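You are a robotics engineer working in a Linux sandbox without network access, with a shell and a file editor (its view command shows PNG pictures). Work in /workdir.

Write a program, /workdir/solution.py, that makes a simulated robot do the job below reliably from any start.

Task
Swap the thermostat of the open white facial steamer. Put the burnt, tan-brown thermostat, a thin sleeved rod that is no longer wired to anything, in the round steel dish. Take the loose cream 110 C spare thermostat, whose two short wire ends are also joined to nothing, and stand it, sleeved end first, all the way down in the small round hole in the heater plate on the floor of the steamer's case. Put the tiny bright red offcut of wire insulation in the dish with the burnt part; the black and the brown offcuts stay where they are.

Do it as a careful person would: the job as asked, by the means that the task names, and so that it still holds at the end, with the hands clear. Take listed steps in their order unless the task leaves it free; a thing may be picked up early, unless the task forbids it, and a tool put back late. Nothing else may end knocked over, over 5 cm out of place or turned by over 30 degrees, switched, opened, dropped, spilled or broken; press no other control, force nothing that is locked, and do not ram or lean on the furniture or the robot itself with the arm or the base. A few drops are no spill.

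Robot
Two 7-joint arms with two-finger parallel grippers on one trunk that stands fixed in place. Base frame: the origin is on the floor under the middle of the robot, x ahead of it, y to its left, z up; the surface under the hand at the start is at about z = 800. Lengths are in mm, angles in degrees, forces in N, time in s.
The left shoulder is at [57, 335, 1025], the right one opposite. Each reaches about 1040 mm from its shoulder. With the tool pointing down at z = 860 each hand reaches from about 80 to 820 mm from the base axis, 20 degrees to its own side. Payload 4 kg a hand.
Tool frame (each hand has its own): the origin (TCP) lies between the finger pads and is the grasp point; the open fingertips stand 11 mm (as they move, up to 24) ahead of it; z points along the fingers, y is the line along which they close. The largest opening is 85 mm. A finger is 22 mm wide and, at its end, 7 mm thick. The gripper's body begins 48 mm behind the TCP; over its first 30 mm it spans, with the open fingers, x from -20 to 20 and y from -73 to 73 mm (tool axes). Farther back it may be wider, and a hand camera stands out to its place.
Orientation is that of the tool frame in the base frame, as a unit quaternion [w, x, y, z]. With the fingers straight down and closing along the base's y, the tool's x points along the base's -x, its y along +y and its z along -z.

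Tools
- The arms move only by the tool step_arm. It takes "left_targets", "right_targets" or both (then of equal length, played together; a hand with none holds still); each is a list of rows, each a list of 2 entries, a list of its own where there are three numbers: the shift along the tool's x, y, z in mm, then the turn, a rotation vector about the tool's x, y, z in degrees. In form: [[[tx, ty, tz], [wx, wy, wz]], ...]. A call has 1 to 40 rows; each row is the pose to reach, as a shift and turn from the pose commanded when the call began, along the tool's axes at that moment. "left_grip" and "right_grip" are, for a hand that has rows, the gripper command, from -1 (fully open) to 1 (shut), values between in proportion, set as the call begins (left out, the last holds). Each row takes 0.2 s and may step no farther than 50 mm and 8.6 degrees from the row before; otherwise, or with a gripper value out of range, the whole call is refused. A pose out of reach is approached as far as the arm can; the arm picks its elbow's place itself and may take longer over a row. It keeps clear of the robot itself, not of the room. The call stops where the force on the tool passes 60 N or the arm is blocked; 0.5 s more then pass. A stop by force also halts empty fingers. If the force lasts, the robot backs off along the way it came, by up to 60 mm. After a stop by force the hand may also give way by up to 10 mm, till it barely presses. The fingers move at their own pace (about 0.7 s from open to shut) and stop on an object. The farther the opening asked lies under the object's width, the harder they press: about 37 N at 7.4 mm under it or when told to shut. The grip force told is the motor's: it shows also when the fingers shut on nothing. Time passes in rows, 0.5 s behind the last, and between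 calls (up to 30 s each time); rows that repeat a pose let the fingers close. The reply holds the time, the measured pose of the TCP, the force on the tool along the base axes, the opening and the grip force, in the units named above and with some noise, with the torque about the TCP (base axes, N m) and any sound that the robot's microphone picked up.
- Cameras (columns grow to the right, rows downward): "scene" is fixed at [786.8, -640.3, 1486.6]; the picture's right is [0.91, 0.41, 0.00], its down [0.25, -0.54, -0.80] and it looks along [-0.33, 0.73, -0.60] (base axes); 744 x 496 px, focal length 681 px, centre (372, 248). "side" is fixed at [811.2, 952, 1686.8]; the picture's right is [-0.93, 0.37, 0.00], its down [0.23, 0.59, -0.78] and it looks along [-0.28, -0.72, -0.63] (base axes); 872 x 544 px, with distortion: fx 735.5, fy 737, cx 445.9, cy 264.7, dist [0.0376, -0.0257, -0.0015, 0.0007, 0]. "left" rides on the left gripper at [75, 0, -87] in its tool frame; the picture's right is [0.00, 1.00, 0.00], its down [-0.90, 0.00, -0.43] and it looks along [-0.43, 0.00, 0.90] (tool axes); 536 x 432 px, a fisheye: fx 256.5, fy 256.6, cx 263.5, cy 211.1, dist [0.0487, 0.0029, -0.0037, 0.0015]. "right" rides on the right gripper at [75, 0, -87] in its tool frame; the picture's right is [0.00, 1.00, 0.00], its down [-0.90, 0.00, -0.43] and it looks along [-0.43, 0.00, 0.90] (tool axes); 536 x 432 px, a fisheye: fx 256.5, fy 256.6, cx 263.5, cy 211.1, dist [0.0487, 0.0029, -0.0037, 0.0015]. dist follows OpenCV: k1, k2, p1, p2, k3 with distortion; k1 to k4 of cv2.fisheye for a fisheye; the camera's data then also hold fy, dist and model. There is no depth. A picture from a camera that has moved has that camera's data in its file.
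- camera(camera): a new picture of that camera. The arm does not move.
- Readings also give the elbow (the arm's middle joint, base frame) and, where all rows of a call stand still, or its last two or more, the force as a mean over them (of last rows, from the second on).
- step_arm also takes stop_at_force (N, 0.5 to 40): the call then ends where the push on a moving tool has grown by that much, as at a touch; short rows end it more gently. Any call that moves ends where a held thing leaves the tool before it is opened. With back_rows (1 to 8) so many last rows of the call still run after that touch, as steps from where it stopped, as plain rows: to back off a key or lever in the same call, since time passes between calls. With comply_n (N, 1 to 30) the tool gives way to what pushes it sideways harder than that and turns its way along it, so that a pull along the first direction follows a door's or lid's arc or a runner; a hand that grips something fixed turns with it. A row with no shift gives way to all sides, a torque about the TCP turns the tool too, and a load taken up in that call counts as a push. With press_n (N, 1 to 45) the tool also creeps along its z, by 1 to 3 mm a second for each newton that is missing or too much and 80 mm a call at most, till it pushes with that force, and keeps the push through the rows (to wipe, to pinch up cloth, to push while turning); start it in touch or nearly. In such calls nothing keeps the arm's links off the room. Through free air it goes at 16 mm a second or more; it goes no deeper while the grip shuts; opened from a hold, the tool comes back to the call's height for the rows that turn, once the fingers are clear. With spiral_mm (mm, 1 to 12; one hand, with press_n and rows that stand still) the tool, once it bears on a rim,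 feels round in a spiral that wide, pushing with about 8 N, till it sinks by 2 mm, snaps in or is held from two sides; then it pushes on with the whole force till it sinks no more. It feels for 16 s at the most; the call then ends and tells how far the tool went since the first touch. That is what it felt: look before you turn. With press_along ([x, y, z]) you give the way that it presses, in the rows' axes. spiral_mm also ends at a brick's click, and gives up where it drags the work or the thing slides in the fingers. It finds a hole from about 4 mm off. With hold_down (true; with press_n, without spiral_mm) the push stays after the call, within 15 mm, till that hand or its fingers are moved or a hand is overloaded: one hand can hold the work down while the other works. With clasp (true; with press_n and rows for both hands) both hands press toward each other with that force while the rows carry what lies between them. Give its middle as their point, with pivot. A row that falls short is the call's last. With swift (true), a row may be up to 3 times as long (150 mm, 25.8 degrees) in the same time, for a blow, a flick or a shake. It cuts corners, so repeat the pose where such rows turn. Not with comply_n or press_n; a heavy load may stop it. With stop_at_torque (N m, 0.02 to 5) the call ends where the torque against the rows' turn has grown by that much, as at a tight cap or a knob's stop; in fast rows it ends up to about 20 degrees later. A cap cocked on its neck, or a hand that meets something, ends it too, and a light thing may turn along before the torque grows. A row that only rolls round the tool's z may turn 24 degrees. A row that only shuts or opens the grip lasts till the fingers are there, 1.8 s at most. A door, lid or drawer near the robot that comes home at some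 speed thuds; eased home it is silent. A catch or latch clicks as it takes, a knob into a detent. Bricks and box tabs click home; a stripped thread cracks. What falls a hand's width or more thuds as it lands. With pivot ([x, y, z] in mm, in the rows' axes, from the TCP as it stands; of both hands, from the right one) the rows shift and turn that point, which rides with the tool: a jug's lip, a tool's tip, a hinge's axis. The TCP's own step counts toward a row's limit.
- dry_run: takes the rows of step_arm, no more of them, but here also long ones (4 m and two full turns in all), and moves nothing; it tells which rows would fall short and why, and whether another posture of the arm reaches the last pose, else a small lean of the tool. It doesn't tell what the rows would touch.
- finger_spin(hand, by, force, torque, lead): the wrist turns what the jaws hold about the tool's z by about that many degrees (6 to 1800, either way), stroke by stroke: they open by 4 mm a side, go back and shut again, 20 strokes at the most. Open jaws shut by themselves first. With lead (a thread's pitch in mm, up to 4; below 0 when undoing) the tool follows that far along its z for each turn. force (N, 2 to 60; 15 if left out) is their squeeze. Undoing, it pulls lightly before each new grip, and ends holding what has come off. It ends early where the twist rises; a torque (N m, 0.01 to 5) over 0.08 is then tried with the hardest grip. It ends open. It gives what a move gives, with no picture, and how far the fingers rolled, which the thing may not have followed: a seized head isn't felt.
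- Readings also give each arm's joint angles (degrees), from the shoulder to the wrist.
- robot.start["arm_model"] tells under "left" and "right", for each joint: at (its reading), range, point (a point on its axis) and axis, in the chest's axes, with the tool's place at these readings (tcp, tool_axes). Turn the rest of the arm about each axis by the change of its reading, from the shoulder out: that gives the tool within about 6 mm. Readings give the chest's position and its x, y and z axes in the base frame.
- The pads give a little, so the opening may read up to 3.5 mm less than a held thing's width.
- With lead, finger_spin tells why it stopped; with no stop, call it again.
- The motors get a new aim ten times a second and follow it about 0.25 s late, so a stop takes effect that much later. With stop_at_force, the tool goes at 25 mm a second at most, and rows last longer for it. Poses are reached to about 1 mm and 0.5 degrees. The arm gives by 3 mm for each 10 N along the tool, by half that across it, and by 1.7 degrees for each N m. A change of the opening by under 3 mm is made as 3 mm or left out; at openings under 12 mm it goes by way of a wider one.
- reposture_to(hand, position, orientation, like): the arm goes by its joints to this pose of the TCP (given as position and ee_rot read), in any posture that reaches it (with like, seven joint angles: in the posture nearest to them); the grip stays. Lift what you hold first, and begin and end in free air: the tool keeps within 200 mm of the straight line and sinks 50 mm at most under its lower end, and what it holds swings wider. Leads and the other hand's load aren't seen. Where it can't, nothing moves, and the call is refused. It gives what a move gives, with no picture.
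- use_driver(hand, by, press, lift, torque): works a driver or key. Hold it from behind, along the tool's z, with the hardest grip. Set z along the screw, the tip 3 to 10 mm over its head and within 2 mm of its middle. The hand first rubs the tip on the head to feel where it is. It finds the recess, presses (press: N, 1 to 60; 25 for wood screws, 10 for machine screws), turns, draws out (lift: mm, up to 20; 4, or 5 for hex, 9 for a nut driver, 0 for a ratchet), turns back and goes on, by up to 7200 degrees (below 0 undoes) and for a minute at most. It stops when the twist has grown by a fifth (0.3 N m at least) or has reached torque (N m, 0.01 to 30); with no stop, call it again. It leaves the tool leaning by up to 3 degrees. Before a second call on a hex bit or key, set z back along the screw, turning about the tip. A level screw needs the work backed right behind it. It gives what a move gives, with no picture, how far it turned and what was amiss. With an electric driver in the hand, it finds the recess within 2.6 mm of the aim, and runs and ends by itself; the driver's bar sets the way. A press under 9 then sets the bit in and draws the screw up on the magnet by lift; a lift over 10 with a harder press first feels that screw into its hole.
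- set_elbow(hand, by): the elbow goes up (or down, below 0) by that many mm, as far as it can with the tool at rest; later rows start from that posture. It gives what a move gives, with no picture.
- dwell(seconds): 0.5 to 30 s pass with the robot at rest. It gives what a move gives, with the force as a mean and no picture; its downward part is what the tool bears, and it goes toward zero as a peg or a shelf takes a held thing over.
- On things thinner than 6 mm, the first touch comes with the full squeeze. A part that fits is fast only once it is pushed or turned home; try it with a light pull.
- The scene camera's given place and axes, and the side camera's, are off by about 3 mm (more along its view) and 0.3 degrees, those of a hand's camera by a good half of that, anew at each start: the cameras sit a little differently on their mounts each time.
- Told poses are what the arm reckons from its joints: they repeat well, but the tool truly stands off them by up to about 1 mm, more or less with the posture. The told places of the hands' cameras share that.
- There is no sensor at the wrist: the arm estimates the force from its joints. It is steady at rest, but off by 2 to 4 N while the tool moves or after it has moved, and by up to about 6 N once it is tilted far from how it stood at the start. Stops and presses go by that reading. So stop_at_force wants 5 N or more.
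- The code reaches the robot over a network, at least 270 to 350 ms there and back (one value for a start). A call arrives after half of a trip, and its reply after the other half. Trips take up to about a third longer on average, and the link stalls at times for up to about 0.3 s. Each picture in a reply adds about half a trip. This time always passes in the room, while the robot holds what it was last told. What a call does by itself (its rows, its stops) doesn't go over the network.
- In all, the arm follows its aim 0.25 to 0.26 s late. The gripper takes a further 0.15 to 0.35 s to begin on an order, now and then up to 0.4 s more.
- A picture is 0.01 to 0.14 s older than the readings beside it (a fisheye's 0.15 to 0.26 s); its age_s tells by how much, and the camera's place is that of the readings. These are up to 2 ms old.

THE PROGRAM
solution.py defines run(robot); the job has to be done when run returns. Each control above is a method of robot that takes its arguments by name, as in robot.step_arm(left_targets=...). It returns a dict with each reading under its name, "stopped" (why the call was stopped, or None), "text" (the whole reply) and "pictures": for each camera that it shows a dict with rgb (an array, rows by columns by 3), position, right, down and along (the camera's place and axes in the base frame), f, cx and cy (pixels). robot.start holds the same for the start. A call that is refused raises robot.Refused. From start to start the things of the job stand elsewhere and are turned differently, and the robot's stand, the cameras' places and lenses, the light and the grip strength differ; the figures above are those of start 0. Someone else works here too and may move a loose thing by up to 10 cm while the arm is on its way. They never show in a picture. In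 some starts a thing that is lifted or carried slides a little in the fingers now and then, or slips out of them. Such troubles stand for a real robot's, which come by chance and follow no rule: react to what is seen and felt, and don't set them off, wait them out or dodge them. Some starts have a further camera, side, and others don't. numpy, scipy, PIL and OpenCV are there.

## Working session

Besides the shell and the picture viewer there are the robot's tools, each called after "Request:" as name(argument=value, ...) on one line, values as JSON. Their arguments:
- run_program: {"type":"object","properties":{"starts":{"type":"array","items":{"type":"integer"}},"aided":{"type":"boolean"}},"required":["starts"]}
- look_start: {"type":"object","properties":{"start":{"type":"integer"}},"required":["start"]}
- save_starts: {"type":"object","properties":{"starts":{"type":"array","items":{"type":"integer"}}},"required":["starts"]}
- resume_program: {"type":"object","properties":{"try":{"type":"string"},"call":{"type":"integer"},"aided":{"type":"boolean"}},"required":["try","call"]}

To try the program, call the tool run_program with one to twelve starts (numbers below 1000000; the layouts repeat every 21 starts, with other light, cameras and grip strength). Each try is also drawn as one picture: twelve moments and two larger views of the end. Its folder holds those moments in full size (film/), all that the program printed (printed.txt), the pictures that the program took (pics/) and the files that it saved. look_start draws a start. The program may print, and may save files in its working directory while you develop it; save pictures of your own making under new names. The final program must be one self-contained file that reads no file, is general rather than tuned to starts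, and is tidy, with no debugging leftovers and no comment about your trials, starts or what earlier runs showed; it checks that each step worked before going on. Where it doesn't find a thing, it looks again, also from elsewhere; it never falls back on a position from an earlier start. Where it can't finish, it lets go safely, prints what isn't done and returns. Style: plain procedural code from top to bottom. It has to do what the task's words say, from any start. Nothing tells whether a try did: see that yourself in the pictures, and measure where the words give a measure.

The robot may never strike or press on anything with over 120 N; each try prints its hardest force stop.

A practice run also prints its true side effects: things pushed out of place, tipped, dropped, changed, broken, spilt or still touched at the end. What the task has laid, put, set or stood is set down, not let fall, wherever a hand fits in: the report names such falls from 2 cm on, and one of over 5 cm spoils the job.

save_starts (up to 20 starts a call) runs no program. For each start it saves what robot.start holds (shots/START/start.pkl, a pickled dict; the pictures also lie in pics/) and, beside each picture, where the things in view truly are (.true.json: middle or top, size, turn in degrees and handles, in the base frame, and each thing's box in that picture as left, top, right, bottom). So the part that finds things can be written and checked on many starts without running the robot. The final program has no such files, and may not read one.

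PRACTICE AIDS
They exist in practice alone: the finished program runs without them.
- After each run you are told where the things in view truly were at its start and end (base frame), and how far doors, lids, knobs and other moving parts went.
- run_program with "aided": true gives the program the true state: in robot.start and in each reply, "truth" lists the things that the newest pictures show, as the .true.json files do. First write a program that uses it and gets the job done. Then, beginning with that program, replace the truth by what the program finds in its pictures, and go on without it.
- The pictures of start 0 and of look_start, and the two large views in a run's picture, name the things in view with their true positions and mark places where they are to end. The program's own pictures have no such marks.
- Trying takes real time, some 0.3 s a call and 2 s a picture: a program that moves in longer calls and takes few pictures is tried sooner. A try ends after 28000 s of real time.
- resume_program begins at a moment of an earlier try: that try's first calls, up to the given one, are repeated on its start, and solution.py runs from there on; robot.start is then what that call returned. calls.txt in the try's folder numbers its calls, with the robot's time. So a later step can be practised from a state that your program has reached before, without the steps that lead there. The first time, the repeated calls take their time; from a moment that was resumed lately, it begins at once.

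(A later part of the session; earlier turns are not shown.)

Request:
run_program(starts=[947142,883933,967599,901681,976800,958783,984762,967291,952173,931195,844992,984580])

```text
start 947142: the program ran to its end; ended at 154 s after 72 calls; force stops 0; side effects: none; picture: runs/036_start947142/film.png
truly, at the start (base frame, mm): burnt thermostat middle [769.0, 220.0, 809.0], turned -90.0 degrees; steel parts dish middle [405.0, 110.0, 821.0], turned -123.0 degrees; spare thermostat middle [480.0, -181.0, 804.0], turned 0.0 degrees; heater hole top [723.0, -40.0, 819.0], turned -90.0 degrees; insulation offcut middle [500.0, -50.0, 802.0], turned -90.0 degrees; heat knob middle [595.0, -74.0, 889.0], turned to 35.0 degrees (shut -35.0, open 35.0); steamer power switch middle [592.0, -19.0, 884.0], turned to -25.0 degrees (shut -25.0, open 25.0); wired thermostat middle [646.0, -82.0, 844.0], turned 177.0 degrees; white switch lead middle [655.0, 13.0, 900.0]; thermostat lead middle [664.0, -54.0, 861.0]; thermostat lead middle [649.0, -30.0, 842.0]; red wire splice middle [705.0, -48.0, 882.0], turned 106.0 degrees; white lamp lead middle [669.0, 26.0, 881.0]; brown wire splice middle [669.0, -35.0, 842.0], turned 16.0 degrees; facial steamer middle [695.0, -58.0, 875.0], turned -90.0 degrees; red wire middle [696.0, -10.0, 884.0]
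truly, at the end (base frame, mm): burnt thermostat middle [399.0, 126.0, 818.0], turned -89.0 degrees; steel parts dish middle [405.0, 110.0, 821.0], turned -123.0 degrees; spare thermostat middle [722.0, -40.0, 850.0], turned 10.0 degrees; heater hole top [723.0, -40.0, 819.0], turned -90.0 degrees; insulation offcut middle [406.0, 89.0, 816.0], turned -91.0 degrees; steamer cord middle [593.0, 441.0, 807.0]; pliers middle [609.0, -568.0, 808.0], turned -15.0 degrees; fuse test button middle [644.0, 630.0, 831.0], slid to -0.0 (shut 0.0, open 2.0); insulation offcut middle [645.0, -445.0, 802.0], turned 110.0 degrees; blackened fuse middle [670.0, 420.0, 803.0], turned -11.0 degrees; fuse tester middle [680.0, 630.0, 818.0], turned -90.0 degrees; steam nozzle middle [695.0, -300.0, 870.0], turned to 0.0 degrees (shut 0.0, open 90.0); insulating tape middle [715.0, -660.0, 809.0], turned -20.0 degrees; steamer plug middle [786.0, 485.0, 818.0], turned -90.0 degrees; insulating tape middle [700.0, 285.0, 814.0], turned 50.0 degrees
truly, parts that move: heat knob turns from -35 (shut) to 35 (open) degrees: 35 at the start, 35 to 35 on the way, 35 at the end; steamer power switch turns from -25 (shut) to 25 (open) degrees: -25 at the start, -25 to -25 on the way, -25 at the end; steam nozzle turns from 0 (shut) to 90 (open) degrees: -0 at the start, -0 to -0 on the way, 0 at the end; arm set screw turns from 0 (shut) to 540 (open) degrees: 0 at the start, 0 to 0 on the way, 0 at the end; rear strap screw turns from 0 (shut) to 540 (open) degrees: 0 at the start, 0 to 0 on the way, 0 at the end; nose plate screw turns from 0 (shut) to 540 (open) degrees: 0 at the start, 0 to 0 on the way, 0 at the end; fuse test button slides from 0 (shut) to 2 (open) mm: -0 at the start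, -0 to -0 on the way, -0 at the end
Done: burnt thermostat and red offcut in the dish, spare in the hole.

start 883933: the program ran to its end; ended at 161 s after 72 calls; force stops 0; side effects: none; picture: runs/036_start883933/film.png
truly, at the start (base frame, mm): burnt thermostat middle [769.0, 220.0, 809.0], turned -90.0 degrees; steel parts dish middle [356.0, 29.0, 821.0], turned 142.0 degrees; spare thermostat middle [480.0, -181.0, 804.0], turned 0.0 degrees; heater hole top [723.0, -40.0, 819.0], turned -90.0 degrees; heat knob middle [595.0, -74.0, 889.0], turned to 35.0 degrees (shut -35.0, open 35.0); steamer power switch middle [592.0, -19.0, 884.0], turned to -25.0 degrees (shut -25.0, open 25.0); wired thermostat middle [646.0, -82.0, 844.0], turned 177.0 degrees; arm set screw middle [691.0, -91.0, 886.0], turned to 0.0 degrees (shut 0.0, open 540.0); white switch lead middle [655.0, 13.0, 900.0]; thermostat lead middle [664.0, -54.0, 861.0]; thermostat lead middle [649.0, -30.0, 842.0]; red wire splice middle [705.0, -48.0, 882.0], turned 106.0 degrees; facial steamer middle [695.0, -57.0, 875.0], turned -90.0 degrees; brown wire splice middle [669.0, -35.0, 842.0], turned 16.0 degrees; white lamp lead middle [669.0, 26.0, 881.0]; red wire middle [696.0, -10.0, 884.0]
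truly, at the end (base frame, mm): burnt thermostat middle [349.0, 46.0, 818.0], turned -90.0 degrees; steel parts dish middle [356.0, 29.0, 821.0], turned 142.0 degrees; spare thermostat middle [722.0, -40.0, 850.0], turned 10.0 degrees; heater hole top [723.0, -40.0, 819.0], turned -90.0 degrees; steamer cord middle [593.0, 441.0, 807.0]; pliers middle [609.0, -568.0, 808.0], turned -15.0 degrees; fuse test button middle [644.0, 630.0, 831.0], slid to -0.0 (shut 0.0, open 2.0); insulation offcut middle [645.0, -445.0, 802.0], turned 110.0 degrees; blackened fuse middle [670.0, 420.0, 803.0], turned -11.0 degrees; fuse tester middle [680.0, 630.0, 818.0], turned -90.0 degrees; steam nozzle middle [695.0, -300.0, 870.0], turned to 0.0 degrees (shut 0.0, open 90.0); insulating tape middle [715.0, -660.0, 809.0], turned -20.0 degrees; steamer plug middle [786.0, 485.0, 818.0], turned -90.0 degrees; insulating tape middle [700.0, 285.0, 814.0], turned 50.0 degrees; insulation offcut middle [765.0, 390.0, 802.0], turned 75.0 degrees
truly, parts that move: heat knob turns from -35 (shut) to 35 (open) degrees: 35 at the start, 35 to 35 on the way, 35 at the end; steamer power switch turns from -25 (shut) to 25 (open) degrees: -25 at the start, -25 to -25 on the way, -25 at the end; arm set screw turns from 0 (shut) to 540 (open) degrees: 0 at the start, 0 to 0 on the way, 0 at the end; steam nozzle turns from 0 (shut) to 90 (open) degrees: -0 at the start, -0 to -0 on the way, 0 at the end; rear strap screw turns from 0 (shut) to 540 (open) degrees: 0 at the start, 0 to 0 on the way, 0 at the end; nose plate screw turns from 0 (shut) to 540 (open) degrees: 0 at the start, 0 to 0 on the way, 0 at the end; fuse test button slides from 0 (shut) to 2 (open) mm: -0 at the start,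 -0 to -0 on the way, -0 at the end
Done: burnt thermostat and red offcut in the dish, spare in the hole.

start 967599: the program ran to its end; ended at 160 s after 73 calls; force stops 0; side effects: none; picture: runs/036_start967599/film.png
truly, at the start (base frame, mm): burnt thermostat middle [769.0, 170.0, 809.0], turned -90.0 degrees; steel parts dish middle [361.0, 373.0, 821.0], turned -122.0 degrees; spare thermostat middle [480.0, -231.0, 804.0], turned 0.0 degrees; heater hole top [723.0, -90.0, 819.0], turned -90.0 degrees; insulation offcut middle [500.0, -100.0, 802.0], turned -90.0 degrees; heat knob middle [595.0, -124.0, 889.0], turned to 35.0 degrees (shut -35.0, open 35.0); steamer power switch middle [592.0, -69.0, 884.0], turned to -25.0 degrees (shut -25.0, open 25.0); white switch lead middle [655.0, -37.0, 900.0]; wired thermostat middle [646.0, -132.0, 844.0], turned 177.0 degrees; thermostat lead middle [664.0, -104.0, 861.0]; thermostat lead middle [649.0, -80.0, 842.0]; white lamp lead middle [669.0, -24.0, 881.0]; red wire splice middle [705.0, -98.0, 882.0], turned 106.0 degrees; red wire middle [696.0, -60.0, 884.0]; brown wire splice middle [669.0, -85.0, 842.0], turned 16.0 degrees; facial steamer middle [695.0, -108.0, 875.0], turned -90.0 degrees
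truly, at the end (base frame, mm): burnt thermostat middle [355.0, 391.0, 818.0], turned -90.0 degrees; steel parts dish middle [361.0, 373.0, 821.0], turned -122.0 degrees; spare thermostat middle [723.0, -89.0, 850.0], turned 10.0 degrees; heater hole top [723.0, -90.0, 819.0], turned -90.0 degrees; insulation offcut middle [362.0, 351.0, 816.0], turned -90.0 degrees; fuse test button middle [644.0, 580.0, 831.0], slid to -0.0 (shut 0.0, open 2.0); steamer cord middle [593.0, 391.0, 807.0]; pliers middle [609.0, -618.0, 808.0], turned -15.0 degrees; insulation offcut middle [645.0, -495.0, 802.0], turned 110.0 degrees; steam nozzle middle [695.0, -350.0, 870.0], turned to 0.0 degrees (shut 0.0, open 90.0); fuse tester middle [680.0, 580.0, 818.0], turned -90.0 degrees; blackened fuse middle [670.0, 370.0, 803.0], turned -11.0 degrees; steamer plug middle [786.0, 435.0, 818.0], turned -90.0 degrees; insulating tape middle [715.0, -710.0, 809.0], turned -20.0 degrees; insulating tape middle [700.0, 235.0, 814.0], turned 50.0 degrees; heat knob middle [595.0, -124.0, 889.0], turned to 35.0 degrees (shut -35.0, open 35.0)
truly, parts that move: heat knob turns from -35 (shut) to 35 (open) degrees: 35 at the start, 35 to 35 on the way, 35 at the end; steamer power switch turns from -25 (shut) to 25 (open) degrees: -25 at the start, -25 to -25 on the way, -25 at the end; steam nozzle turns from 0 (shut) to 90 (open) degrees: -0 at the start, -0 to -0 on the way, 0 at the end; arm set screw turns from 0 (shut) to 540 (open) degrees: 0 at the start, 0 to 0 on the way, 0 at the end; fuse test button slides from 0 (shut) to 2 (open) mm: -0 at the start, -0 to -0 on the way, -0 at the end; rear strap screw turns from 0 (shut) to 540 (open) degrees: 0 at the start, 0 to 0 on the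 way, 0 at the end; nose plate screw turns from 0 (shut) to 540 (open) degrees: 0 at the start, 0 to 0 on the way, 0 at the end
Done: burnt thermostat and red offcut in the dish, spare in the hole.

start 901681: the program ran to its end; ended at 162 s after 73 calls; force stops 0; side effects: none; picture: runs/036_start901681/film.png
truly, at the start (base frame, mm): burnt thermostat middle [769.0, 220.0, 809.0], turned -90.0 degrees; steel parts dish middle [330.0, 393.0, 821.0], turned 152.0 degrees; spare thermostat middle [480.0, -181.0, 804.0], turned 0.0 degrees; heater hole top [723.0, -40.0, 819.0], turned -90.0 degrees; heat knob middle [595.0, -74.0, 889.0], turned to 35.0 degrees (shut -35.0, open 35.0); steamer power switch middle [592.0, -19.0, 884.0], turned to -25.0 degrees (shut -25.0, open 25.0); white switch lead middle [655.0, 13.0, 900.0]; wired thermostat middle [646.0, -82.0, 844.0], turned 177.0 degrees; thermostat lead middle [664.0, -54.0, 861.0]; thermostat lead middle [649.0, -30.0, 842.0]; white lamp lead middle [669.0, 26.0, 881.0]; red wire splice middle [705.0, -48.0, 882.0], turned 106.0 degrees; red wire middle [696.0, -10.0, 884.0]; brown wire splice middle [669.0, -35.0, 842.0], turned 16.0 degrees; facial steamer middle [695.0, -58.0, 875.0], turned -90.0 degrees; brown wire middle [669.0, 5.0, 851.0]
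truly, at the end (base frame, mm): burnt thermostat middle [323.0, 414.0, 818.0], turned -90.0 degrees; steel parts dish middle [330.0, 393.0, 821.0], turned 152.0 degrees; spare thermostat middle [723.0, -39.0, 850.0], turned 10.0 degrees; heater hole top [723.0, -40.0, 819.0], turned -90.0 degrees; insulation offcut middle [334.0, 373.0, 816.0], turned -90.0 degrees; steamer cord middle [593.0, 441.0, 807.0]; pliers middle [609.0, -568.0, 808.0], turned -15.0 degrees; fuse test button middle [644.0, 630.0, 831.0], slid to -0.0 (shut 0.0, open 2.0); insulation offcut middle [645.0, -445.0, 802.0], turned 110.0 degrees; blackened fuse middle [670.0, 420.0, 803.0], turned -11.0 degrees; fuse tester middle [680.0, 630.0, 818.0], turned -90.0 degrees; steam nozzle middle [695.0, -300.0, 870.0], turned to 0.0 degrees (shut 0.0, open 90.0); insulating tape middle [715.0, -660.0, 809.0], turned -20.0 degrees; steamer plug middle [786.0, 485.0, 818.0], turned -90.0 degrees; insulating tape middle [700.0, 285.0, 814.0], turned 50.0 degrees
truly, parts that move: heat knob turns from -35 (shut) to 35 (open) degrees: 35 at the start, 35 to 35 on the way, 35 at the end; steamer power switch turns from -25 (shut) to 25 (open) degrees: -25 at the start, -25 to -25 on the way, -25 at the end; steam nozzle turns from 0 (shut) to 90 (open) degrees: -0 at the start, -0 to -0 on the way, 0 at the end; rear strap screw turns from 0 (shut) to 540 (open) degrees: 0 at the start, 0 to 0 on the way, 0 at the end; fuse test button slides from 0 (shut) to 2 (open) mm: -0 at the start, -0 to -0 on the way, -0 at the end; arm set screw turns from 0 (shut) to 540 (open) degrees: 0 at the start, 0 to 0 on the way, 0 at the end; nose plate screw turns from 0 (shut) to 540 (open) degrees: 0 at the start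, 0 to 0 on the way, 0 at the end; corner plate screw turns from 0 (shut) to 540 (open) degrees: 0 at the start, 0 to 0 on the way, 0 at the end
Done: burnt thermostat and red offcut in the dish, spare in the hole.

start 976800: the program ran to its end; ended at 160 s after 73 calls; force stops 0; side effects: none; picture: runs/036_start976800/film.png
truly, at the start (base frame, mm): burnt thermostat middle [769.0, 220.0, 809.0], turned -90.0 degrees; steel parts dish middle [386.0, 271.0, 821.0], turned 109.0 degrees; spare thermostat middle [480.0, -181.0, 804.0], turned 0.0 degrees; heater hole top [723.0, -40.0, 819.0], turned -90.0 degrees; insulation offcut middle [500.0, -50.0, 802.0], turned -90.0 degrees; heat knob middle [595.0, -74.0, 889.0], turned to 35.0 degrees (shut -35.0, open 35.0); steamer power switch middle [592.0, -19.0, 884.0], turned to -25.0 degrees (shut -25.0, open 25.0); wired thermostat middle [646.0, -82.0, 844.0], turned 177.0 degrees; white switch lead middle [655.0, 13.0, 900.0]; thermostat lead middle [664.0, -54.0, 861.0]; thermostat lead middle [649.0, -30.0, 842.0]; red wire splice middle [705.0, -48.0, 882.0], turned 106.0 degrees; brown wire splice middle [669.0, -35.0, 842.0], turned 16.0 degrees; facial steamer middle [695.0, -58.0, 875.0], turned -90.0 degrees; white lamp lead middle [669.0, 26.0, 881.0]; steamer cord middle [593.0, 441.0, 807.0]
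truly, at the end (base frame, mm): burnt thermostat middle [381.0, 287.0, 818.0], turned -91.0 degrees; steel parts dish middle [386.0, 271.0, 821.0], turned 109.0 degrees; spare thermostat middle [724.0, -39.0, 850.0], turned 10.0 degrees; heater hole top [723.0, -40.0, 819.0], turned -90.0 degrees; insulation offcut middle [388.0, 251.0, 816.0], turned -90.0 degrees; steamer cord middle [593.0, 441.0, 807.0]; pliers middle [609.0, -568.0, 808.0], turned -15.0 degrees; fuse test button middle [644.0, 630.0, 831.0], slid to -0.0 (shut 0.0, open 2.0); insulation offcut middle [645.0, -445.0, 802.0], turned 110.0 degrees; blackened fuse middle [670.0, 420.0, 803.0], turned -11.0 degrees; fuse tester middle [680.0, 630.0, 818.0], turned -90.0 degrees; steam nozzle middle [695.0, -299.0, 870.0], turned to 0.0 degrees (shut 0.0, open 90.0); insulating tape middle [715.0, -660.0, 809.0], turned -20.0 degrees; steamer plug middle [786.0, 485.0, 818.0], turned -90.0 degrees; insulating tape middle [700.0, 285.0, 814.0], turned 50.0 degrees
truly, parts that move: heat knob turns from -35 (shut) to 35 (open) degrees: 35 at the start, 35 to 35 on the way, 35 at the end; steamer power switch turns from -25 (shut) to 25 (open) degrees: -25 at the start, -25 to -25 on the way, -25 at the end; steam nozzle turns from 0 (shut) to 90 (open) degrees: -0 at the start, -0 to -0 on the way, 0 at the end; arm set screw turns from 0 (shut) to 540 (open) degrees: 0 at the start, 0 to 0 on the way, 0 at the end; rear strap screw turns from 0 (shut) to 540 (open) degrees: 0 at the start, 0 to 0 on the way, 0 at the end; nose plate screw turns from 0 (shut) to 540 (open) degrees: 0 at the start, 0 to 0 on the way, 0 at the end; fuse test button slides from 0 (shut) to 2 (open) mm: -0 at the start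, -0 to -0 on the way, -0 at the end
Done: burnt thermostat and red offcut in the dish, spare in the hole.

start 958783: the program ran to its end; ended at 150 s after 70 calls; force stops 0; side effects: insulation offcut was let fall 4 cm into its place; picture: runs/036_start958783/film.png
truly, at the start (base frame, mm): burnt thermostat middle [769.0, 220.0, 809.0], turned -90.0 degrees; steel parts dish middle [418.0, 92.0, 821.0], turned -180.0 degrees; spare thermostat middle [480.0, -181.0, 804.0], turned 0.0 degrees; heater hole top [723.0, -40.0, 819.0], turned -90.0 degrees; insulation offcut middle [500.0, -50.0, 802.0], turned -90.0 degrees; heat knob middle [595.0, -74.0, 889.0], turned to 35.0 degrees (shut -35.0, open 35.0); steamer power switch middle [592.0, -19.0, 884.0], turned to -25.0 degrees (shut -25.0, open 25.0); wired thermostat middle [646.0, -82.0, 844.0], turned 177.0 degrees; arm set screw middle [691.0, -92.0, 886.0], turned to 0.0 degrees (shut 0.0, open 540.0); thermostat lead middle [664.0, -54.0, 861.0]; steam nozzle middle [695.0, -300.0, 870.0], turned to -0.0 degrees (shut 0.0, open 90.0); white switch lead middle [655.0, 13.0, 900.0]; thermostat lead middle [649.0, -30.0, 842.0]; red wire splice middle [705.0, -48.0, 882.0], turned 106.0 degrees; facial steamer middle [695.0, -58.0, 875.0], turned -90.0 degrees; brown wire splice middle [669.0, -35.0, 842.0], turned 16.0 degrees
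truly, at the end (base frame, mm): burnt thermostat middle [415.0, 112.0, 818.0], turned -90.0 degrees; steel parts dish middle [418.0, 92.0, 821.0], turned -180.0 degrees; spare thermostat middle [722.0, -40.0, 850.0], turned 10.0 degrees; heater hole top [723.0, -40.0, 819.0], turned -90.0 degrees; insulation offcut middle [419.0, 55.0, 816.0], turned -156.0 degrees; steamer cord middle [593.0, 441.0, 807.0]; pliers middle [609.0, -568.0, 808.0], turned -15.0 degrees; fuse test button middle [644.0, 630.0, 831.0], slid to -0.0 (shut 0.0, open 2.0); insulation offcut middle [645.0, -445.0, 802.0], turned 110.0 degrees; blackened fuse middle [670.0, 420.0, 803.0], turned -11.0 degrees; fuse tester middle [680.0, 630.0, 818.0], turned -90.0 degrees; steam nozzle middle [695.0, -300.0, 870.0], turned to 0.0 degrees (shut 0.0, open 90.0); insulating tape middle [715.0, -660.0, 809.0], turned -20.0 degrees; steamer plug middle [786.0, 485.0, 818.0], turned -90.0 degrees; insulating tape middle [700.0, 285.0, 814.0], turned 50.0 degrees; insulation offcut middle [765.0, 390.0, 802.0], turned 75.0 degrees
truly, parts that move: heat knob turns from -35 (shut) to 35 (open) degrees: 35 at the start, 35 to 35 on the way, 35 at the end; steamer power switch turns from -25 (shut) to 25 (open) degrees: -25 at the start, -25 to -25 on the way, -25 at the end; arm set screw turns from 0 (shut) to 540 (open) degrees: 0 at the start, 0 to 0 on the way, 0 at the end; steam nozzle turns from 0 (shut) to 90 (open) degrees: -0 at the start, -0 to -0 on the way, 0 at the end; rear strap screw turns from 0 (shut) to 540 (open) degrees: 0 at the start, 0 to 0 on the way, 0 at the end; fuse test button slides from 0 (shut) to 2 (open) mm: -0 at the start, -0 to -0 on the way, -0 at the end
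Done: burnt thermostat and red offcut in the dish, spare in the hole.

start 984762: the program ran to its end; ended at 162 s after 73 calls; force stops 0; side effects: none; picture: runs/036_start984762/film.png
truly, at the start (base frame, mm): burnt thermostat middle [769.0, 220.0, 809.0], turned -90.0 degrees; steel parts dish middle [335.0, 412.0, 821.0], turned -56.0 degrees; spare thermostat middle [480.0, -181.0, 804.0], turned 0.0 degrees; heater hole top [723.0, -40.0, 819.0], turned -90.0 degrees; insulation offcut middle [500.0, -50.0, 802.0], turned -90.0 degrees; heat knob middle [595.0, -74.0, 889.0], turned to 35.0 degrees (shut -35.0, open 35.0); steamer power switch middle [592.0, -19.0, 884.0], turned to -25.0 degrees (shut -25.0, open 25.0); white switch lead middle [655.0, 13.0, 900.0]; arm set screw middle [691.0, -92.0, 886.0], turned to 0.0 degrees (shut 0.0, open 540.0); wired thermostat middle [646.0, -82.0, 844.0], turned 177.0 degrees; thermostat lead middle [664.0, -54.0, 861.0]; thermostat lead middle [649.0, -30.0, 842.0]; white lamp lead middle [669.0, 26.0, 881.0]; red wire splice middle [705.0, -48.0, 882.0], turned 106.0 degrees; red wire middle [696.0, -10.0, 884.0]; brown wire splice middle [669.0, -35.0, 842.0], turned 16.0 degrees
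truly, at the end (base frame, mm): burnt thermostat middle [330.0, 430.0, 818.0], turned -91.0 degrees; steel parts dish middle [335.0, 412.0, 821.0], turned -56.0 degrees; spare thermostat middle [722.0, -40.0, 850.0], turned 10.0 degrees; heater hole top [723.0, -40.0, 819.0], turned -90.0 degrees; insulation offcut middle [336.0, 391.0, 816.0], turned -90.0 degrees; steamer cord middle [593.0, 441.0, 807.0]; pliers middle [609.0, -568.0, 808.0], turned -15.0 degrees; fuse test button middle [644.0, 630.0, 831.0], slid to -0.0 (shut 0.0, open 2.0); insulation offcut middle [645.0, -445.0, 802.0], turned 110.0 degrees; blackened fuse middle [670.0, 420.0, 803.0], turned -11.0 degrees; fuse tester middle [680.0, 630.0, 818.0], turned -90.0 degrees; steam nozzle middle [695.0, -300.0, 870.0], turned to 0.0 degrees (shut 0.0, open 90.0); insulating tape middle [715.0, -660.0, 809.0], turned -20.0 degrees; steamer plug middle [786.0, 485.0, 818.0], turned -90.0 degrees; insulating tape middle [700.0, 285.0, 814.0], turned 50.0 degrees
truly, parts that move: heat knob turns from -35 (shut) to 35 (open) degrees: 35 at the start, 35 to 35 on the way, 35 at the end; steamer power switch turns from -25 (shut) to 25 (open) degrees: -25 at the start, -25 to -25 on the way, -25 at the end; arm set screw turns from 0 (shut) to 540 (open) degrees: 0 at the start, 0 to 0 on the way, 0 at the end; steam nozzle turns from 0 (shut) to 90 (open) degrees: -0 at the start, -0 to -0 on the way, 0 at the end; fuse test button slides from 0 (shut) to 2 (open) mm: -0 at the start, -0 to -0 on the way, -0 at the end; rear strap screw turns from 0 (shut) to 540 (open) degrees: 0 at the start, 0 to 0 on the way, 0 at the end
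Done: burnt thermostat and red offcut in the dish, spare in the hole.

start 967291: the program ran to its end; ended at 168 s after 76 calls; force stops 0; side effects: none; picture: runs/036_start967291/film.png
truly, at the start (base frame, mm): burnt thermostat middle [769.0, 220.0, 809.0], turned -90.0 degrees; steel parts dish middle [370.0, 320.0, 821.0], turned -83.0 degrees; spare thermostat middle [480.0, -181.0, 804.0], turned 0.0 degrees; heater hole top [723.0, -40.0, 819.0], turned -90.0 degrees; insulation offcut middle [500.0, -50.0, 802.0], turned -90.0 degrees; heat knob middle [595.0, -74.0, 889.0], turned to 35.0 degrees (shut -35.0, open 35.0); steamer power switch middle [592.0, -19.0, 884.0], turned to -25.0 degrees (shut -25.0, open 25.0); arm set screw middle [691.0, -91.0, 886.0], turned to 0.0 degrees (shut 0.0, open 540.0); wired thermostat middle [646.0, -82.0, 844.0], turned 177.0 degrees; white switch lead middle [655.0, 13.0, 900.0]; thermostat lead middle [664.0, -54.0, 861.0]; thermostat lead middle [649.0, -30.0, 842.0]; red wire splice middle [705.0, -48.0, 882.0], turned 106.0 degrees; facial steamer middle [695.0, -57.0, 875.0], turned -90.0 degrees; steam nozzle middle [695.0, -300.0, 870.0], turned to -0.0 degrees (shut 0.0, open 90.0); white lamp lead middle [669.0, 26.0, 881.0]
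truly, at the end (base frame, mm): burnt thermostat middle [366.0, 340.0, 818.0], turned -90.0 degrees; steel parts dish middle [370.0, 320.0, 821.0], turned -83.0 degrees; spare thermostat middle [722.0, -40.0, 850.0], turned 10.0 degrees; heater hole top [723.0, -40.0, 819.0], turned -90.0 degrees; insulation offcut middle [371.0, 300.0, 816.0], turned -90.0 degrees; steamer cord middle [593.0, 441.0, 807.0]; pliers middle [609.0, -568.0, 808.0], turned -15.0 degrees; fuse test button middle [644.0, 630.0, 831.0], slid to -0.0 (shut 0.0, open 2.0); insulation offcut middle [645.0, -445.0, 802.0], turned 110.0 degrees; blackened fuse middle [670.0, 420.0, 803.0], turned -11.0 degrees; fuse tester middle [680.0, 630.0, 818.0], turned -90.0 degrees; steam nozzle middle [695.0, -300.0, 870.0], turned to 0.0 degrees (shut 0.0, open 90.0); insulating tape middle [715.0, -660.0, 809.0], turned -20.0 degrees; steamer plug middle [786.0, 485.0, 818.0], turned -90.0 degrees; insulating tape middle [700.0, 285.0, 814.0], turned 50.0 degrees; insulation offcut middle [765.0, 390.0, 802.0], turned 75.0 degrees
truly, parts that move: heat knob turns from -35 (shut) to 35 (open) degrees: 35 at the start, 35 to 35 on the way, 35 at the end; steamer power switch turns from -25 (shut) to 25 (open) degrees: -25 at the start, -25 to -25 on the way, -25 at the end; arm set screw turns from 0 (shut) to 540 (open) degrees: 0 at the start, 0 to 0 on the way, 0 at the end; steam nozzle turns from 0 (shut) to 90 (open) degrees: -0 at the start, -0 to -0 on the way, 0 at the end; rear strap screw turns from 0 (shut) to 540 (open) degrees: 0 at the start, 0 to 0 on the way, 0 at the end; fuse test button slides from 0 (shut) to 2 (open) mm: -0 at the start, -0 to -0 on the way, -0 at the end; nose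 plate screw turns from 0 (shut) to 540 (open) degrees: 0 at the start, 0 to 0 on the way, 0 at the end
Done: burnt thermostat and red offcut in the dish, spare in the hole.

start 952173: the program ran to its end; ended at 157 s after 73 calls; force stops 0; side effects: none; picture: runs/036_start952173/film.png
truly, at the start (base frame, mm): burnt thermostat middle [769.0, 220.0, 809.0], turned -90.0 degrees; steel parts dish middle [328.0, 12.0, 821.0], turned 9.0 degrees; spare thermostat middle [480.0, -181.0, 804.0], turned 0.0 degrees; heater hole top [723.0, -40.0, 819.0], turned -90.0 degrees; heat knob middle [595.0, -74.0, 889.0], turned to 35.0 degrees (shut -35.0, open 35.0); steamer power switch middle [592.0, -19.0, 884.0], turned to -25.0 degrees (shut -25.0, open 25.0); arm set screw middle [691.0, -92.0, 886.0], turned to 0.0 degrees (shut 0.0, open 540.0); wired thermostat middle [646.0, -82.0, 844.0], turned 177.0 degrees; white switch lead middle [655.0, 13.0, 900.0]; thermostat lead middle [664.0, -54.0, 861.0]; steam nozzle middle [695.0, -300.0, 870.0], turned to -0.0 degrees (shut 0.0, open 90.0); thermostat lead middle [649.0, -30.0, 842.0]; red wire splice middle [705.0, -48.0, 882.0], turned 106.0 degrees; facial steamer middle [695.0, -58.0, 875.0], turned -90.0 degrees; steamer cord middle [593.0, 441.0, 807.0]; red wire middle [696.0, -10.0, 884.0]
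truly, at the end (base frame, mm): burnt thermostat middle [326.0, 32.0, 818.0], turned -90.0 degrees; steel parts dish middle [328.0, 12.0, 821.0], turned 9.0 degrees; spare thermostat middle [723.0, -39.0, 850.0], turned 10.0 degrees; heater hole top [723.0, -40.0, 819.0], turned -90.0 degrees; insulation offcut middle [328.0, -6.0, 816.0], turned -89.0 degrees; steamer cord middle [593.0, 441.0, 807.0]; pliers middle [609.0, -568.0, 808.0], turned -15.0 degrees; fuse test button middle [644.0, 630.0, 831.0], slid to -0.0 (shut 0.0, open 2.0); insulation offcut middle [645.0, -445.0, 802.0], turned 110.0 degrees; blackened fuse middle [670.0, 420.0, 803.0], turned -11.0 degrees; fuse tester middle [680.0, 630.0, 818.0], turned -90.0 degrees; steam nozzle middle [695.0, -300.0, 870.0], turned to 0.0 degrees (shut 0.0, open 90.0); insulating tape middle [715.0, -660.0, 809.0], turned -20.0 degrees; steamer plug middle [786.0, 485.0, 818.0], turned -90.0 degrees; insulating tape middle [700.0, 285.0, 814.0], turned 50.0 degrees; insulation offcut middle [765.0, 390.0, 802.0], turned 75.0 degrees
truly, parts that move: heat knob turns from -35 (shut) to 35 (open) degrees: 35 at the start, 35 to 35 on the way, 35 at the end; steamer power switch turns from -25 (shut) to 25 (open) degrees: -25 at the start, -25 to -25 on the way, -25 at the end; arm set screw turns from 0 (shut) to 540 (open) degrees: 0 at the start, 0 to 0 on the way, 0 at the end; steam nozzle turns from 0 (shut) to 90 (open) degrees: -0 at the start, -0 to -0 on the way, 0 at the end; fuse test button slides from 0 (shut) to 2 (open) mm: -0 at the start, -0 to -0 on the way, -0 at the end; rear strap screw turns from 0 (shut) to 540 (open) degrees: 0 at the start, 0 to 0 on the way, 0 at the end; nose plate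 screw turns from 0 (shut) to 540 (open) degrees: 0 at the start, 0 to 0 on the way, 0 at the end
Done: burnt thermostat and red offcut in the dish, spare in the hole.

start 931195: the program ran to its end; ended at 161 s after 75 calls; force stops 0; side effects: none; picture: runs/036_start931195/film.png
truly, at the start (base frame, mm): burnt thermostat middle [769.0, 220.0, 809.0], turned -90.0 degrees; steel parts dish middle [398.0, 156.0, 821.0], turned 173.0 degrees; spare thermostat middle [480.0, -181.0, 804.0], turned 0.0 degrees; heater hole top [723.0, -40.0, 819.0], turned -90.0 degrees; insulation offcut middle [500.0, -50.0, 802.0], turned -90.0 degrees; steamer cord middle [593.0, 441.0, 807.0]; insulating tape middle [700.0, 285.0, 814.0], turned 50.0 degrees; heat knob middle [595.0, -74.0, 889.0], turned to 35.0 degrees (shut -35.0, open 35.0); blackened fuse middle [670.0, 420.0, 803.0], turned -11.0 degrees; steamer power switch middle [592.0, -19.0, 884.0], turned to -25.0 degrees (shut -25.0, open 25.0); white switch lead middle [655.0, 13.0, 900.0]; white lamp lead middle [669.0, 26.0, 881.0]; insulating tape middle [755.0, 145.0, 814.0], turned -70.0 degrees; arm set screw middle [691.0, -92.0, 886.0], turned to 0.0 degrees (shut 0.0, open 540.0); wired thermostat middle [646.0, -82.0, 844.0], turned 177.0 degrees; brown wire middle [669.0, 5.0, 851.0]
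truly, at the end (base frame, mm): burnt thermostat middle [396.0, 177.0, 818.0], turned -91.0 degrees; steel parts dish middle [398.0, 156.0, 821.0], turned 173.0 degrees; spare thermostat middle [723.0, -39.0, 850.0], turned 10.0 degrees; heater hole top [723.0, -40.0, 819.0], turned -90.0 degrees; insulation offcut middle [399.0, 139.0, 816.0], turned -90.0 degrees; steamer cord middle [593.0, 441.0, 807.0]; pliers middle [609.0, -568.0, 808.0], turned -15.0 degrees; fuse test button middle [644.0, 630.0, 831.0], slid to -0.0 (shut 0.0, open 2.0); insulation offcut middle [645.0, -445.0, 802.0], turned 110.0 degrees; blackened fuse middle [670.0, 420.0, 803.0], turned -11.0 degrees; fuse tester middle [680.0, 630.0, 818.0], turned -90.0 degrees; steam nozzle middle [695.0, -300.0, 870.0], turned to 0.0 degrees (shut 0.0, open 90.0); insulating tape middle [715.0, -660.0, 809.0], turned -20.0 degrees; steamer plug middle [786.0, 485.0, 818.0], turned -90.0 degrees; insulating tape middle [700.0, 285.0, 814.0], turned 50.0 degrees; insulation offcut middle [765.0, 390.0, 802.0], turned 75.0 degrees
truly, parts that move: heat knob turns from -35 (shut) to 35 (open) degrees: 35 at the start, 35 to 35 on the way, 35 at the end; steamer power switch turns from -25 (shut) to 25 (open) degrees: -25 at the start, -25 to -25 on the way, -25 at the end; arm set screw turns from 0 (shut) to 540 (open) degrees: 0 at the start, 0 to 0 on the way, 0 at the end; steam nozzle turns from 0 (shut) to 90 (open) degrees: -0 at the start, -0 to -0 on the way, 0 at the end; rear strap screw turns from 0 (shut) to 540 (open) degrees: 0 at the start, 0 to 0 on the way, 0 at the end; nose plate screw turns from 0 (shut) to 540 (open) degrees: 0 at the start, 0 to 0 on the way, 0 at the end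; corner plate screw turns from 0 (shut) to 540 (open) degrees: 0 at the start, 0 to 0 on the way, 0 at the end; fuse test button slides from 0 (shut) to 2 (open) mm: -0 at the start, -0 to -0 on the way, -0 at the end
Done: burnt thermostat and red offcut in the dish, spare in the hole.

start 844992: the program ran to its end; ended at 159 s after 73 calls; force stops 0; side effects: none; picture: runs/036_start844992/film.png
truly, at the start (base frame, mm): burnt thermostat middle [769.0, 170.0, 809.0], turned -90.0 degrees; steel parts dish middle [354.0, 301.0, 821.0], turned 143.0 degrees; spare thermostat middle [480.0, -231.0, 804.0], turned 0.0 degrees; heater hole top [723.0, -90.0, 819.0], turned -90.0 degrees; heat knob middle [595.0, -124.0, 889.0], turned to 35.0 degrees (shut -35.0, open 35.0); steamer power switch middle [592.0, -69.0, 884.0], turned to -25.0 degrees (shut -25.0, open 25.0); steamer cord middle [593.0, 391.0, 807.0]; white switch lead middle [655.0, -37.0, 900.0]; insulating tape middle [700.0, 235.0, 814.0], turned 50.0 degrees; wired thermostat middle [646.0, -132.0, 844.0], turned 177.0 degrees; thermostat lead middle [664.0, -104.0, 861.0]; blackened fuse middle [670.0, 370.0, 803.0], turned -11.0 degrees; thermostat lead middle [649.0, -80.0, 842.0]; white lamp lead middle [669.0, -24.0, 881.0]; red wire splice middle [705.0, -98.0, 882.0], turned 106.0 degrees; red wire middle [696.0, -60.0, 884.0]
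truly, at the end (base frame, mm): burnt thermostat middle [355.0, 321.0, 818.0], turned -105.0 degrees; steel parts dish middle [354.0, 301.0, 821.0], turned 143.0 degrees; spare thermostat middle [722.0, -89.0, 850.0], turned 10.0 degrees; heater hole top [723.0, -90.0, 819.0], turned -90.0 degrees; insulation offcut middle [349.0, 279.0, 816.0], turned -90.0 degrees; fuse test button middle [644.0, 580.0, 831.0], slid to -0.0 (shut 0.0, open 2.0); steamer cord middle [593.0, 391.0, 807.0]; pliers middle [609.0, -618.0, 808.0], turned -15.0 degrees; insulation offcut middle [645.0, -495.0, 802.0], turned 110.0 degrees; steam nozzle middle [695.0, -350.0, 870.0], turned to 0.0 degrees (shut 0.0, open 90.0); fuse tester middle [680.0, 580.0, 818.0], turned -90.0 degrees; blackened fuse middle [670.0, 370.0, 803.0], turned -11.0 degrees; steamer plug middle [786.0, 435.0, 818.0], turned -90.0 degrees; insulating tape middle [715.0, -710.0, 809.0], turned -20.0 degrees; insulating tape middle [700.0, 235.0, 814.0], turned 50.0 degrees; heat knob middle [595.0, -124.0, 889.0], turned to 35.0 degrees (shut -35.0, open 35.0)
truly, parts that move: heat knob turns from -35 (shut) to 35 (open) degrees: 35 at the start, 35 to 35 on the way, 35 at the end; steamer power switch turns from -25 (shut) to 25 (open) degrees: -25 at the start, -25 to -25 on the way, -25 at the end; steam nozzle turns from 0 (shut) to 90 (open) degrees: -0 at the start, -0 to -0 on the way, 0 at the end; arm set screw turns from 0 (shut) to 540 (open) degrees: 0 at the start, 0 to 0 on the way, 0 at the end; fuse test button slides from 0 (shut) to 2 (open) mm: -0 at the start, -0 to -0 on the way, -0 at the end; rear strap screw turns from 0 (shut) to 540 (open) degrees: 0 at the start, 0 to 0 on the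 way, 0 at the end; nose plate screw turns from 0 (shut) to 540 (open) degrees: 0 at the start, 0 to 0 on the way, 0 at the end
Done: burnt thermostat and red offcut in the dish, spare in the hole.

start 984580: the program ran to its end; ended at 160 s after 73 calls; force stops 0; side effects: none; picture: runs/036_start984580/film.png
truly, at the start (base frame, mm): burnt thermostat middle [719.0, 220.0, 809.0], turned -90.0 degrees; steel parts dish middle [332.0, 370.0, 821.0], turned -137.0 degrees; spare thermostat middle [430.0, -181.0, 804.0], turned 0.0 degrees; heater hole top [673.0, -40.0, 819.0], turned -90.0 degrees; insulation offcut middle [450.0, -50.0, 802.0], turned -90.0 degrees; heat knob middle [545.0, -74.0, 889.0], turned to 35.0 degrees (shut -35.0, open 35.0); steamer power switch middle [542.0, -19.0, 884.0], turned to -25.0 degrees (shut -25.0, open 25.0); white switch lead middle [605.0, 13.0, 900.0]; arm set screw middle [641.0, -92.0, 886.0], turned to 0.0 degrees (shut 0.0, open 540.0); thermostat lead middle [614.0, -54.0, 861.0]; wired thermostat middle [596.0, -82.0, 844.0], turned 177.0 degrees; red wire splice middle [655.0, -48.0, 882.0], turned 106.0 degrees; white lamp lead middle [619.0, 26.0, 881.0]; red wire middle [646.0, -10.0, 884.0]; thermostat lead middle [599.0, -30.0, 842.0]; facial steamer middle [645.0, -58.0, 875.0], turned -90.0 degrees
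truly, at the end (base frame, mm): burnt thermostat middle [326.0, 390.0, 818.0], turned -90.0 degrees; steel parts dish middle [332.0, 370.0, 821.0], turned -137.0 degrees; spare thermostat middle [673.0, -40.0, 850.0], turned 9.0 degrees; heater hole top [673.0, -40.0, 819.0], turned -90.0 degrees; insulation offcut middle [333.0, 349.0, 816.0], turned -90.0 degrees; steamer cord middle [543.0, 441.0, 807.0]; pliers middle [559.0, -568.0, 808.0], turned -15.0 degrees; fuse test button middle [594.0, 630.0, 831.0], slid to -0.0 (shut 0.0, open 2.0); insulation offcut middle [595.0, -445.0, 802.0], turned 110.0 degrees; blackened fuse middle [620.0, 420.0, 803.0], turned -11.0 degrees; fuse tester middle [630.0, 630.0, 818.0], turned -90.0 degrees; steam nozzle middle [645.0, -300.0, 870.0], turned to 0.0 degrees (shut 0.0, open 90.0); insulating tape middle [665.0, -660.0, 809.0], turned -20.0 degrees; steamer plug middle [736.0, 485.0, 818.0], turned -90.0 degrees; insulating tape middle [650.0, 285.0, 814.0], turned 50.0 degrees; insulation offcut middle [715.0, 390.0, 802.0], turned 75.0 degrees
truly, parts that move: heat knob turns from -35 (shut) to 35 (open) degrees: 35 at the start, 35 to 35 on the way, 35 at the end; steamer power switch turns from -25 (shut) to 25 (open) degrees: -25 at the start, -25 to -25 on the way, -25 at the end; arm set screw turns from 0 (shut) to 540 (open) degrees: 0 at the start, 0 to 0 on the way, 0 at the end; steam nozzle turns from 0 (shut) to 90 (open) degrees: -0 at the start, -0 to -0 on the way, 0 at the end; rear strap screw turns from 0 (shut) to 540 (open) degrees: 0 at the start, 0 to 0 on the way, 0 at the end; fuse test button slides from 0 (shut) to 2 (open) mm: -0 at the start, -0 to -0 on the way, -0 at the end
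Done: burnt thermostat and red offcut in the dish, spare in the hole.
```

```bash
cd /workdir && cat runs/036_start958783/printed.txt; tail -25 runs/036_start958783/calls.txt | cut -c1-260; ls runs/036_start958783/pics | tail -20; echo; ls runs/036_start883933/pics | tail -8
```

```text
Done: burnt thermostat and red offcut in the dish, spare in the hole.
46 101.5 s step_arm
47 105.2 s step_arm
48 109.0 s step_arm
49 110.6 s step_arm
50 113.6 s step_arm
51 115.0 s step_arm
52 115.3 s camera
53 116.7 s step_arm
54 118.0 s step_arm
55 121.6 s step_arm
56 121.9 s camera
57 125.1 s step_arm
58 125.4 s camera
59 128.6 s step_arm
60 131.6 s step_arm
61 133.1 s step_arm
62 134.5 s step_arm
63 136.2 s step_arm
64 138.9 s step_arm
65 139.2 s camera
66 142.8 s step_arm
67 145.7 s step_arm
68 145.9 s camera
69 148.9 s step_arm
70 150.1 s step_arm
029_right.json
029_right.png
033_left.json
033_left.png
044_left.json
044_left.png
056_right.json
056_right.png
058_right.json
058_right.png
069_right.json
069_right.png
074_right.json
074_right.png
076_right.json
076_right.png
085_right.json
085_right.png
089_left.json
089_left.png

076_right.json
076_right.png
084_right.json
084_right.png
088_right.json
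088_right.png
091_right.json
091_right.png
```

View /workdir/runs/036_start883933/film.png

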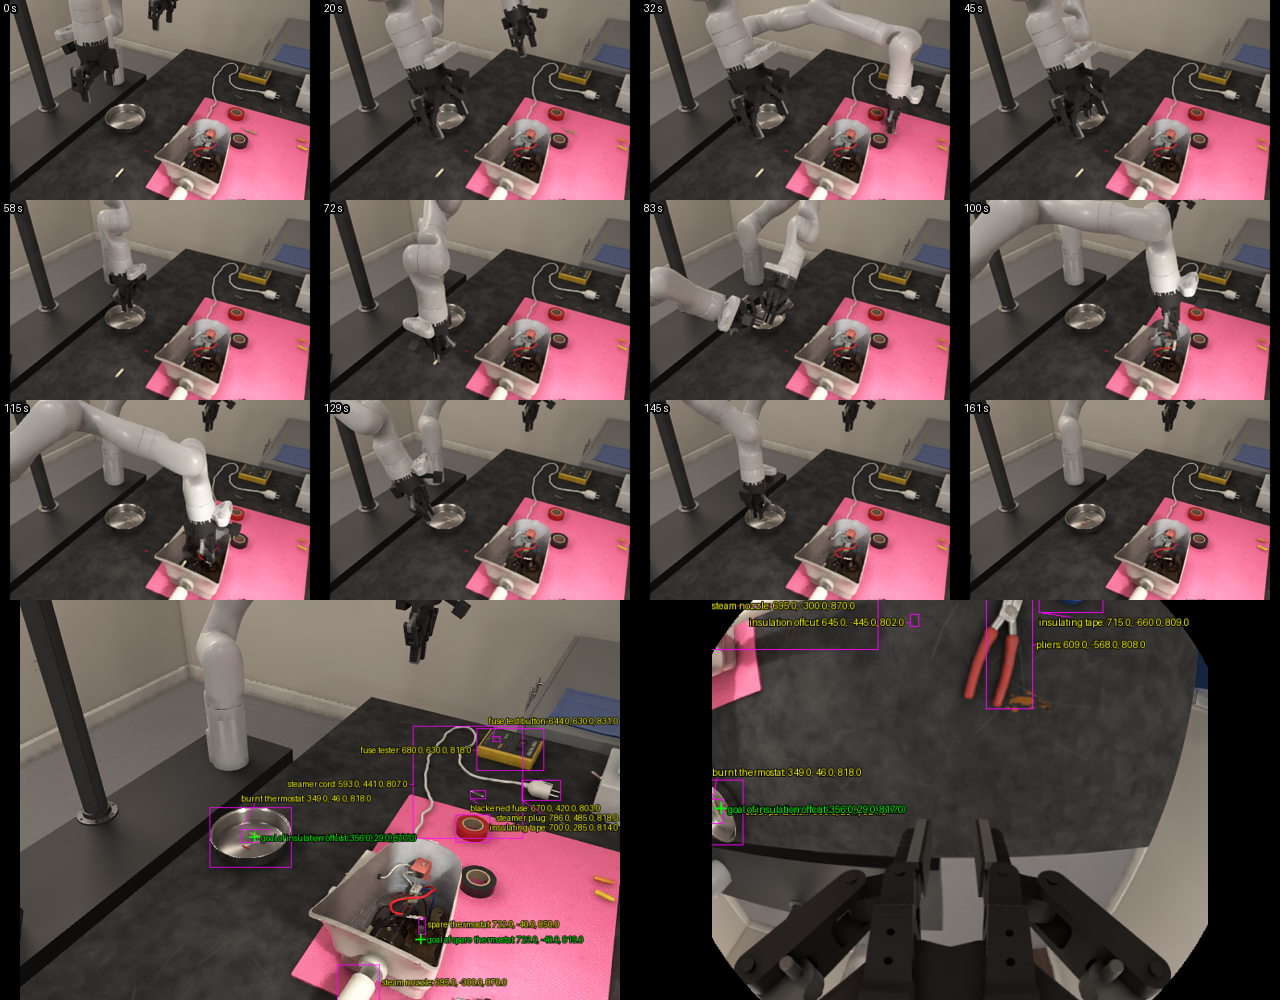

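```bash
cd /workdir && ls src && wc -l src/* && cat build.sh
```

```text
a_head.py
b_move.py
c_cam.py
collect.py
d_find.py
dev.py
e_job.py
faults.py
   85 src/a_head.py
  287 src/b_move.py
   81 src/c_cam.py
   78 src/collect.py
  196 src/d_find.py
   56 src/dev.py
  570 src/e_job.py
   78 src/faults.py
 1431 total
#!/bin/sh
# ./build.sh dev  -> with trace wrapper ; ./build.sh -> final
cd /workdir; cat src/a_head.py src/b_move.py src/c_cam.py src/d_find.py src/e_job.py > solution.py
[ "$1" = dev ] && cat src/dev.py >> solution.py
python3 -m pyflakes solution.py 2>/dev/null; python3 -c "import ast;ast.parse(open('solution.py').read())"; wc -l solution.py
```

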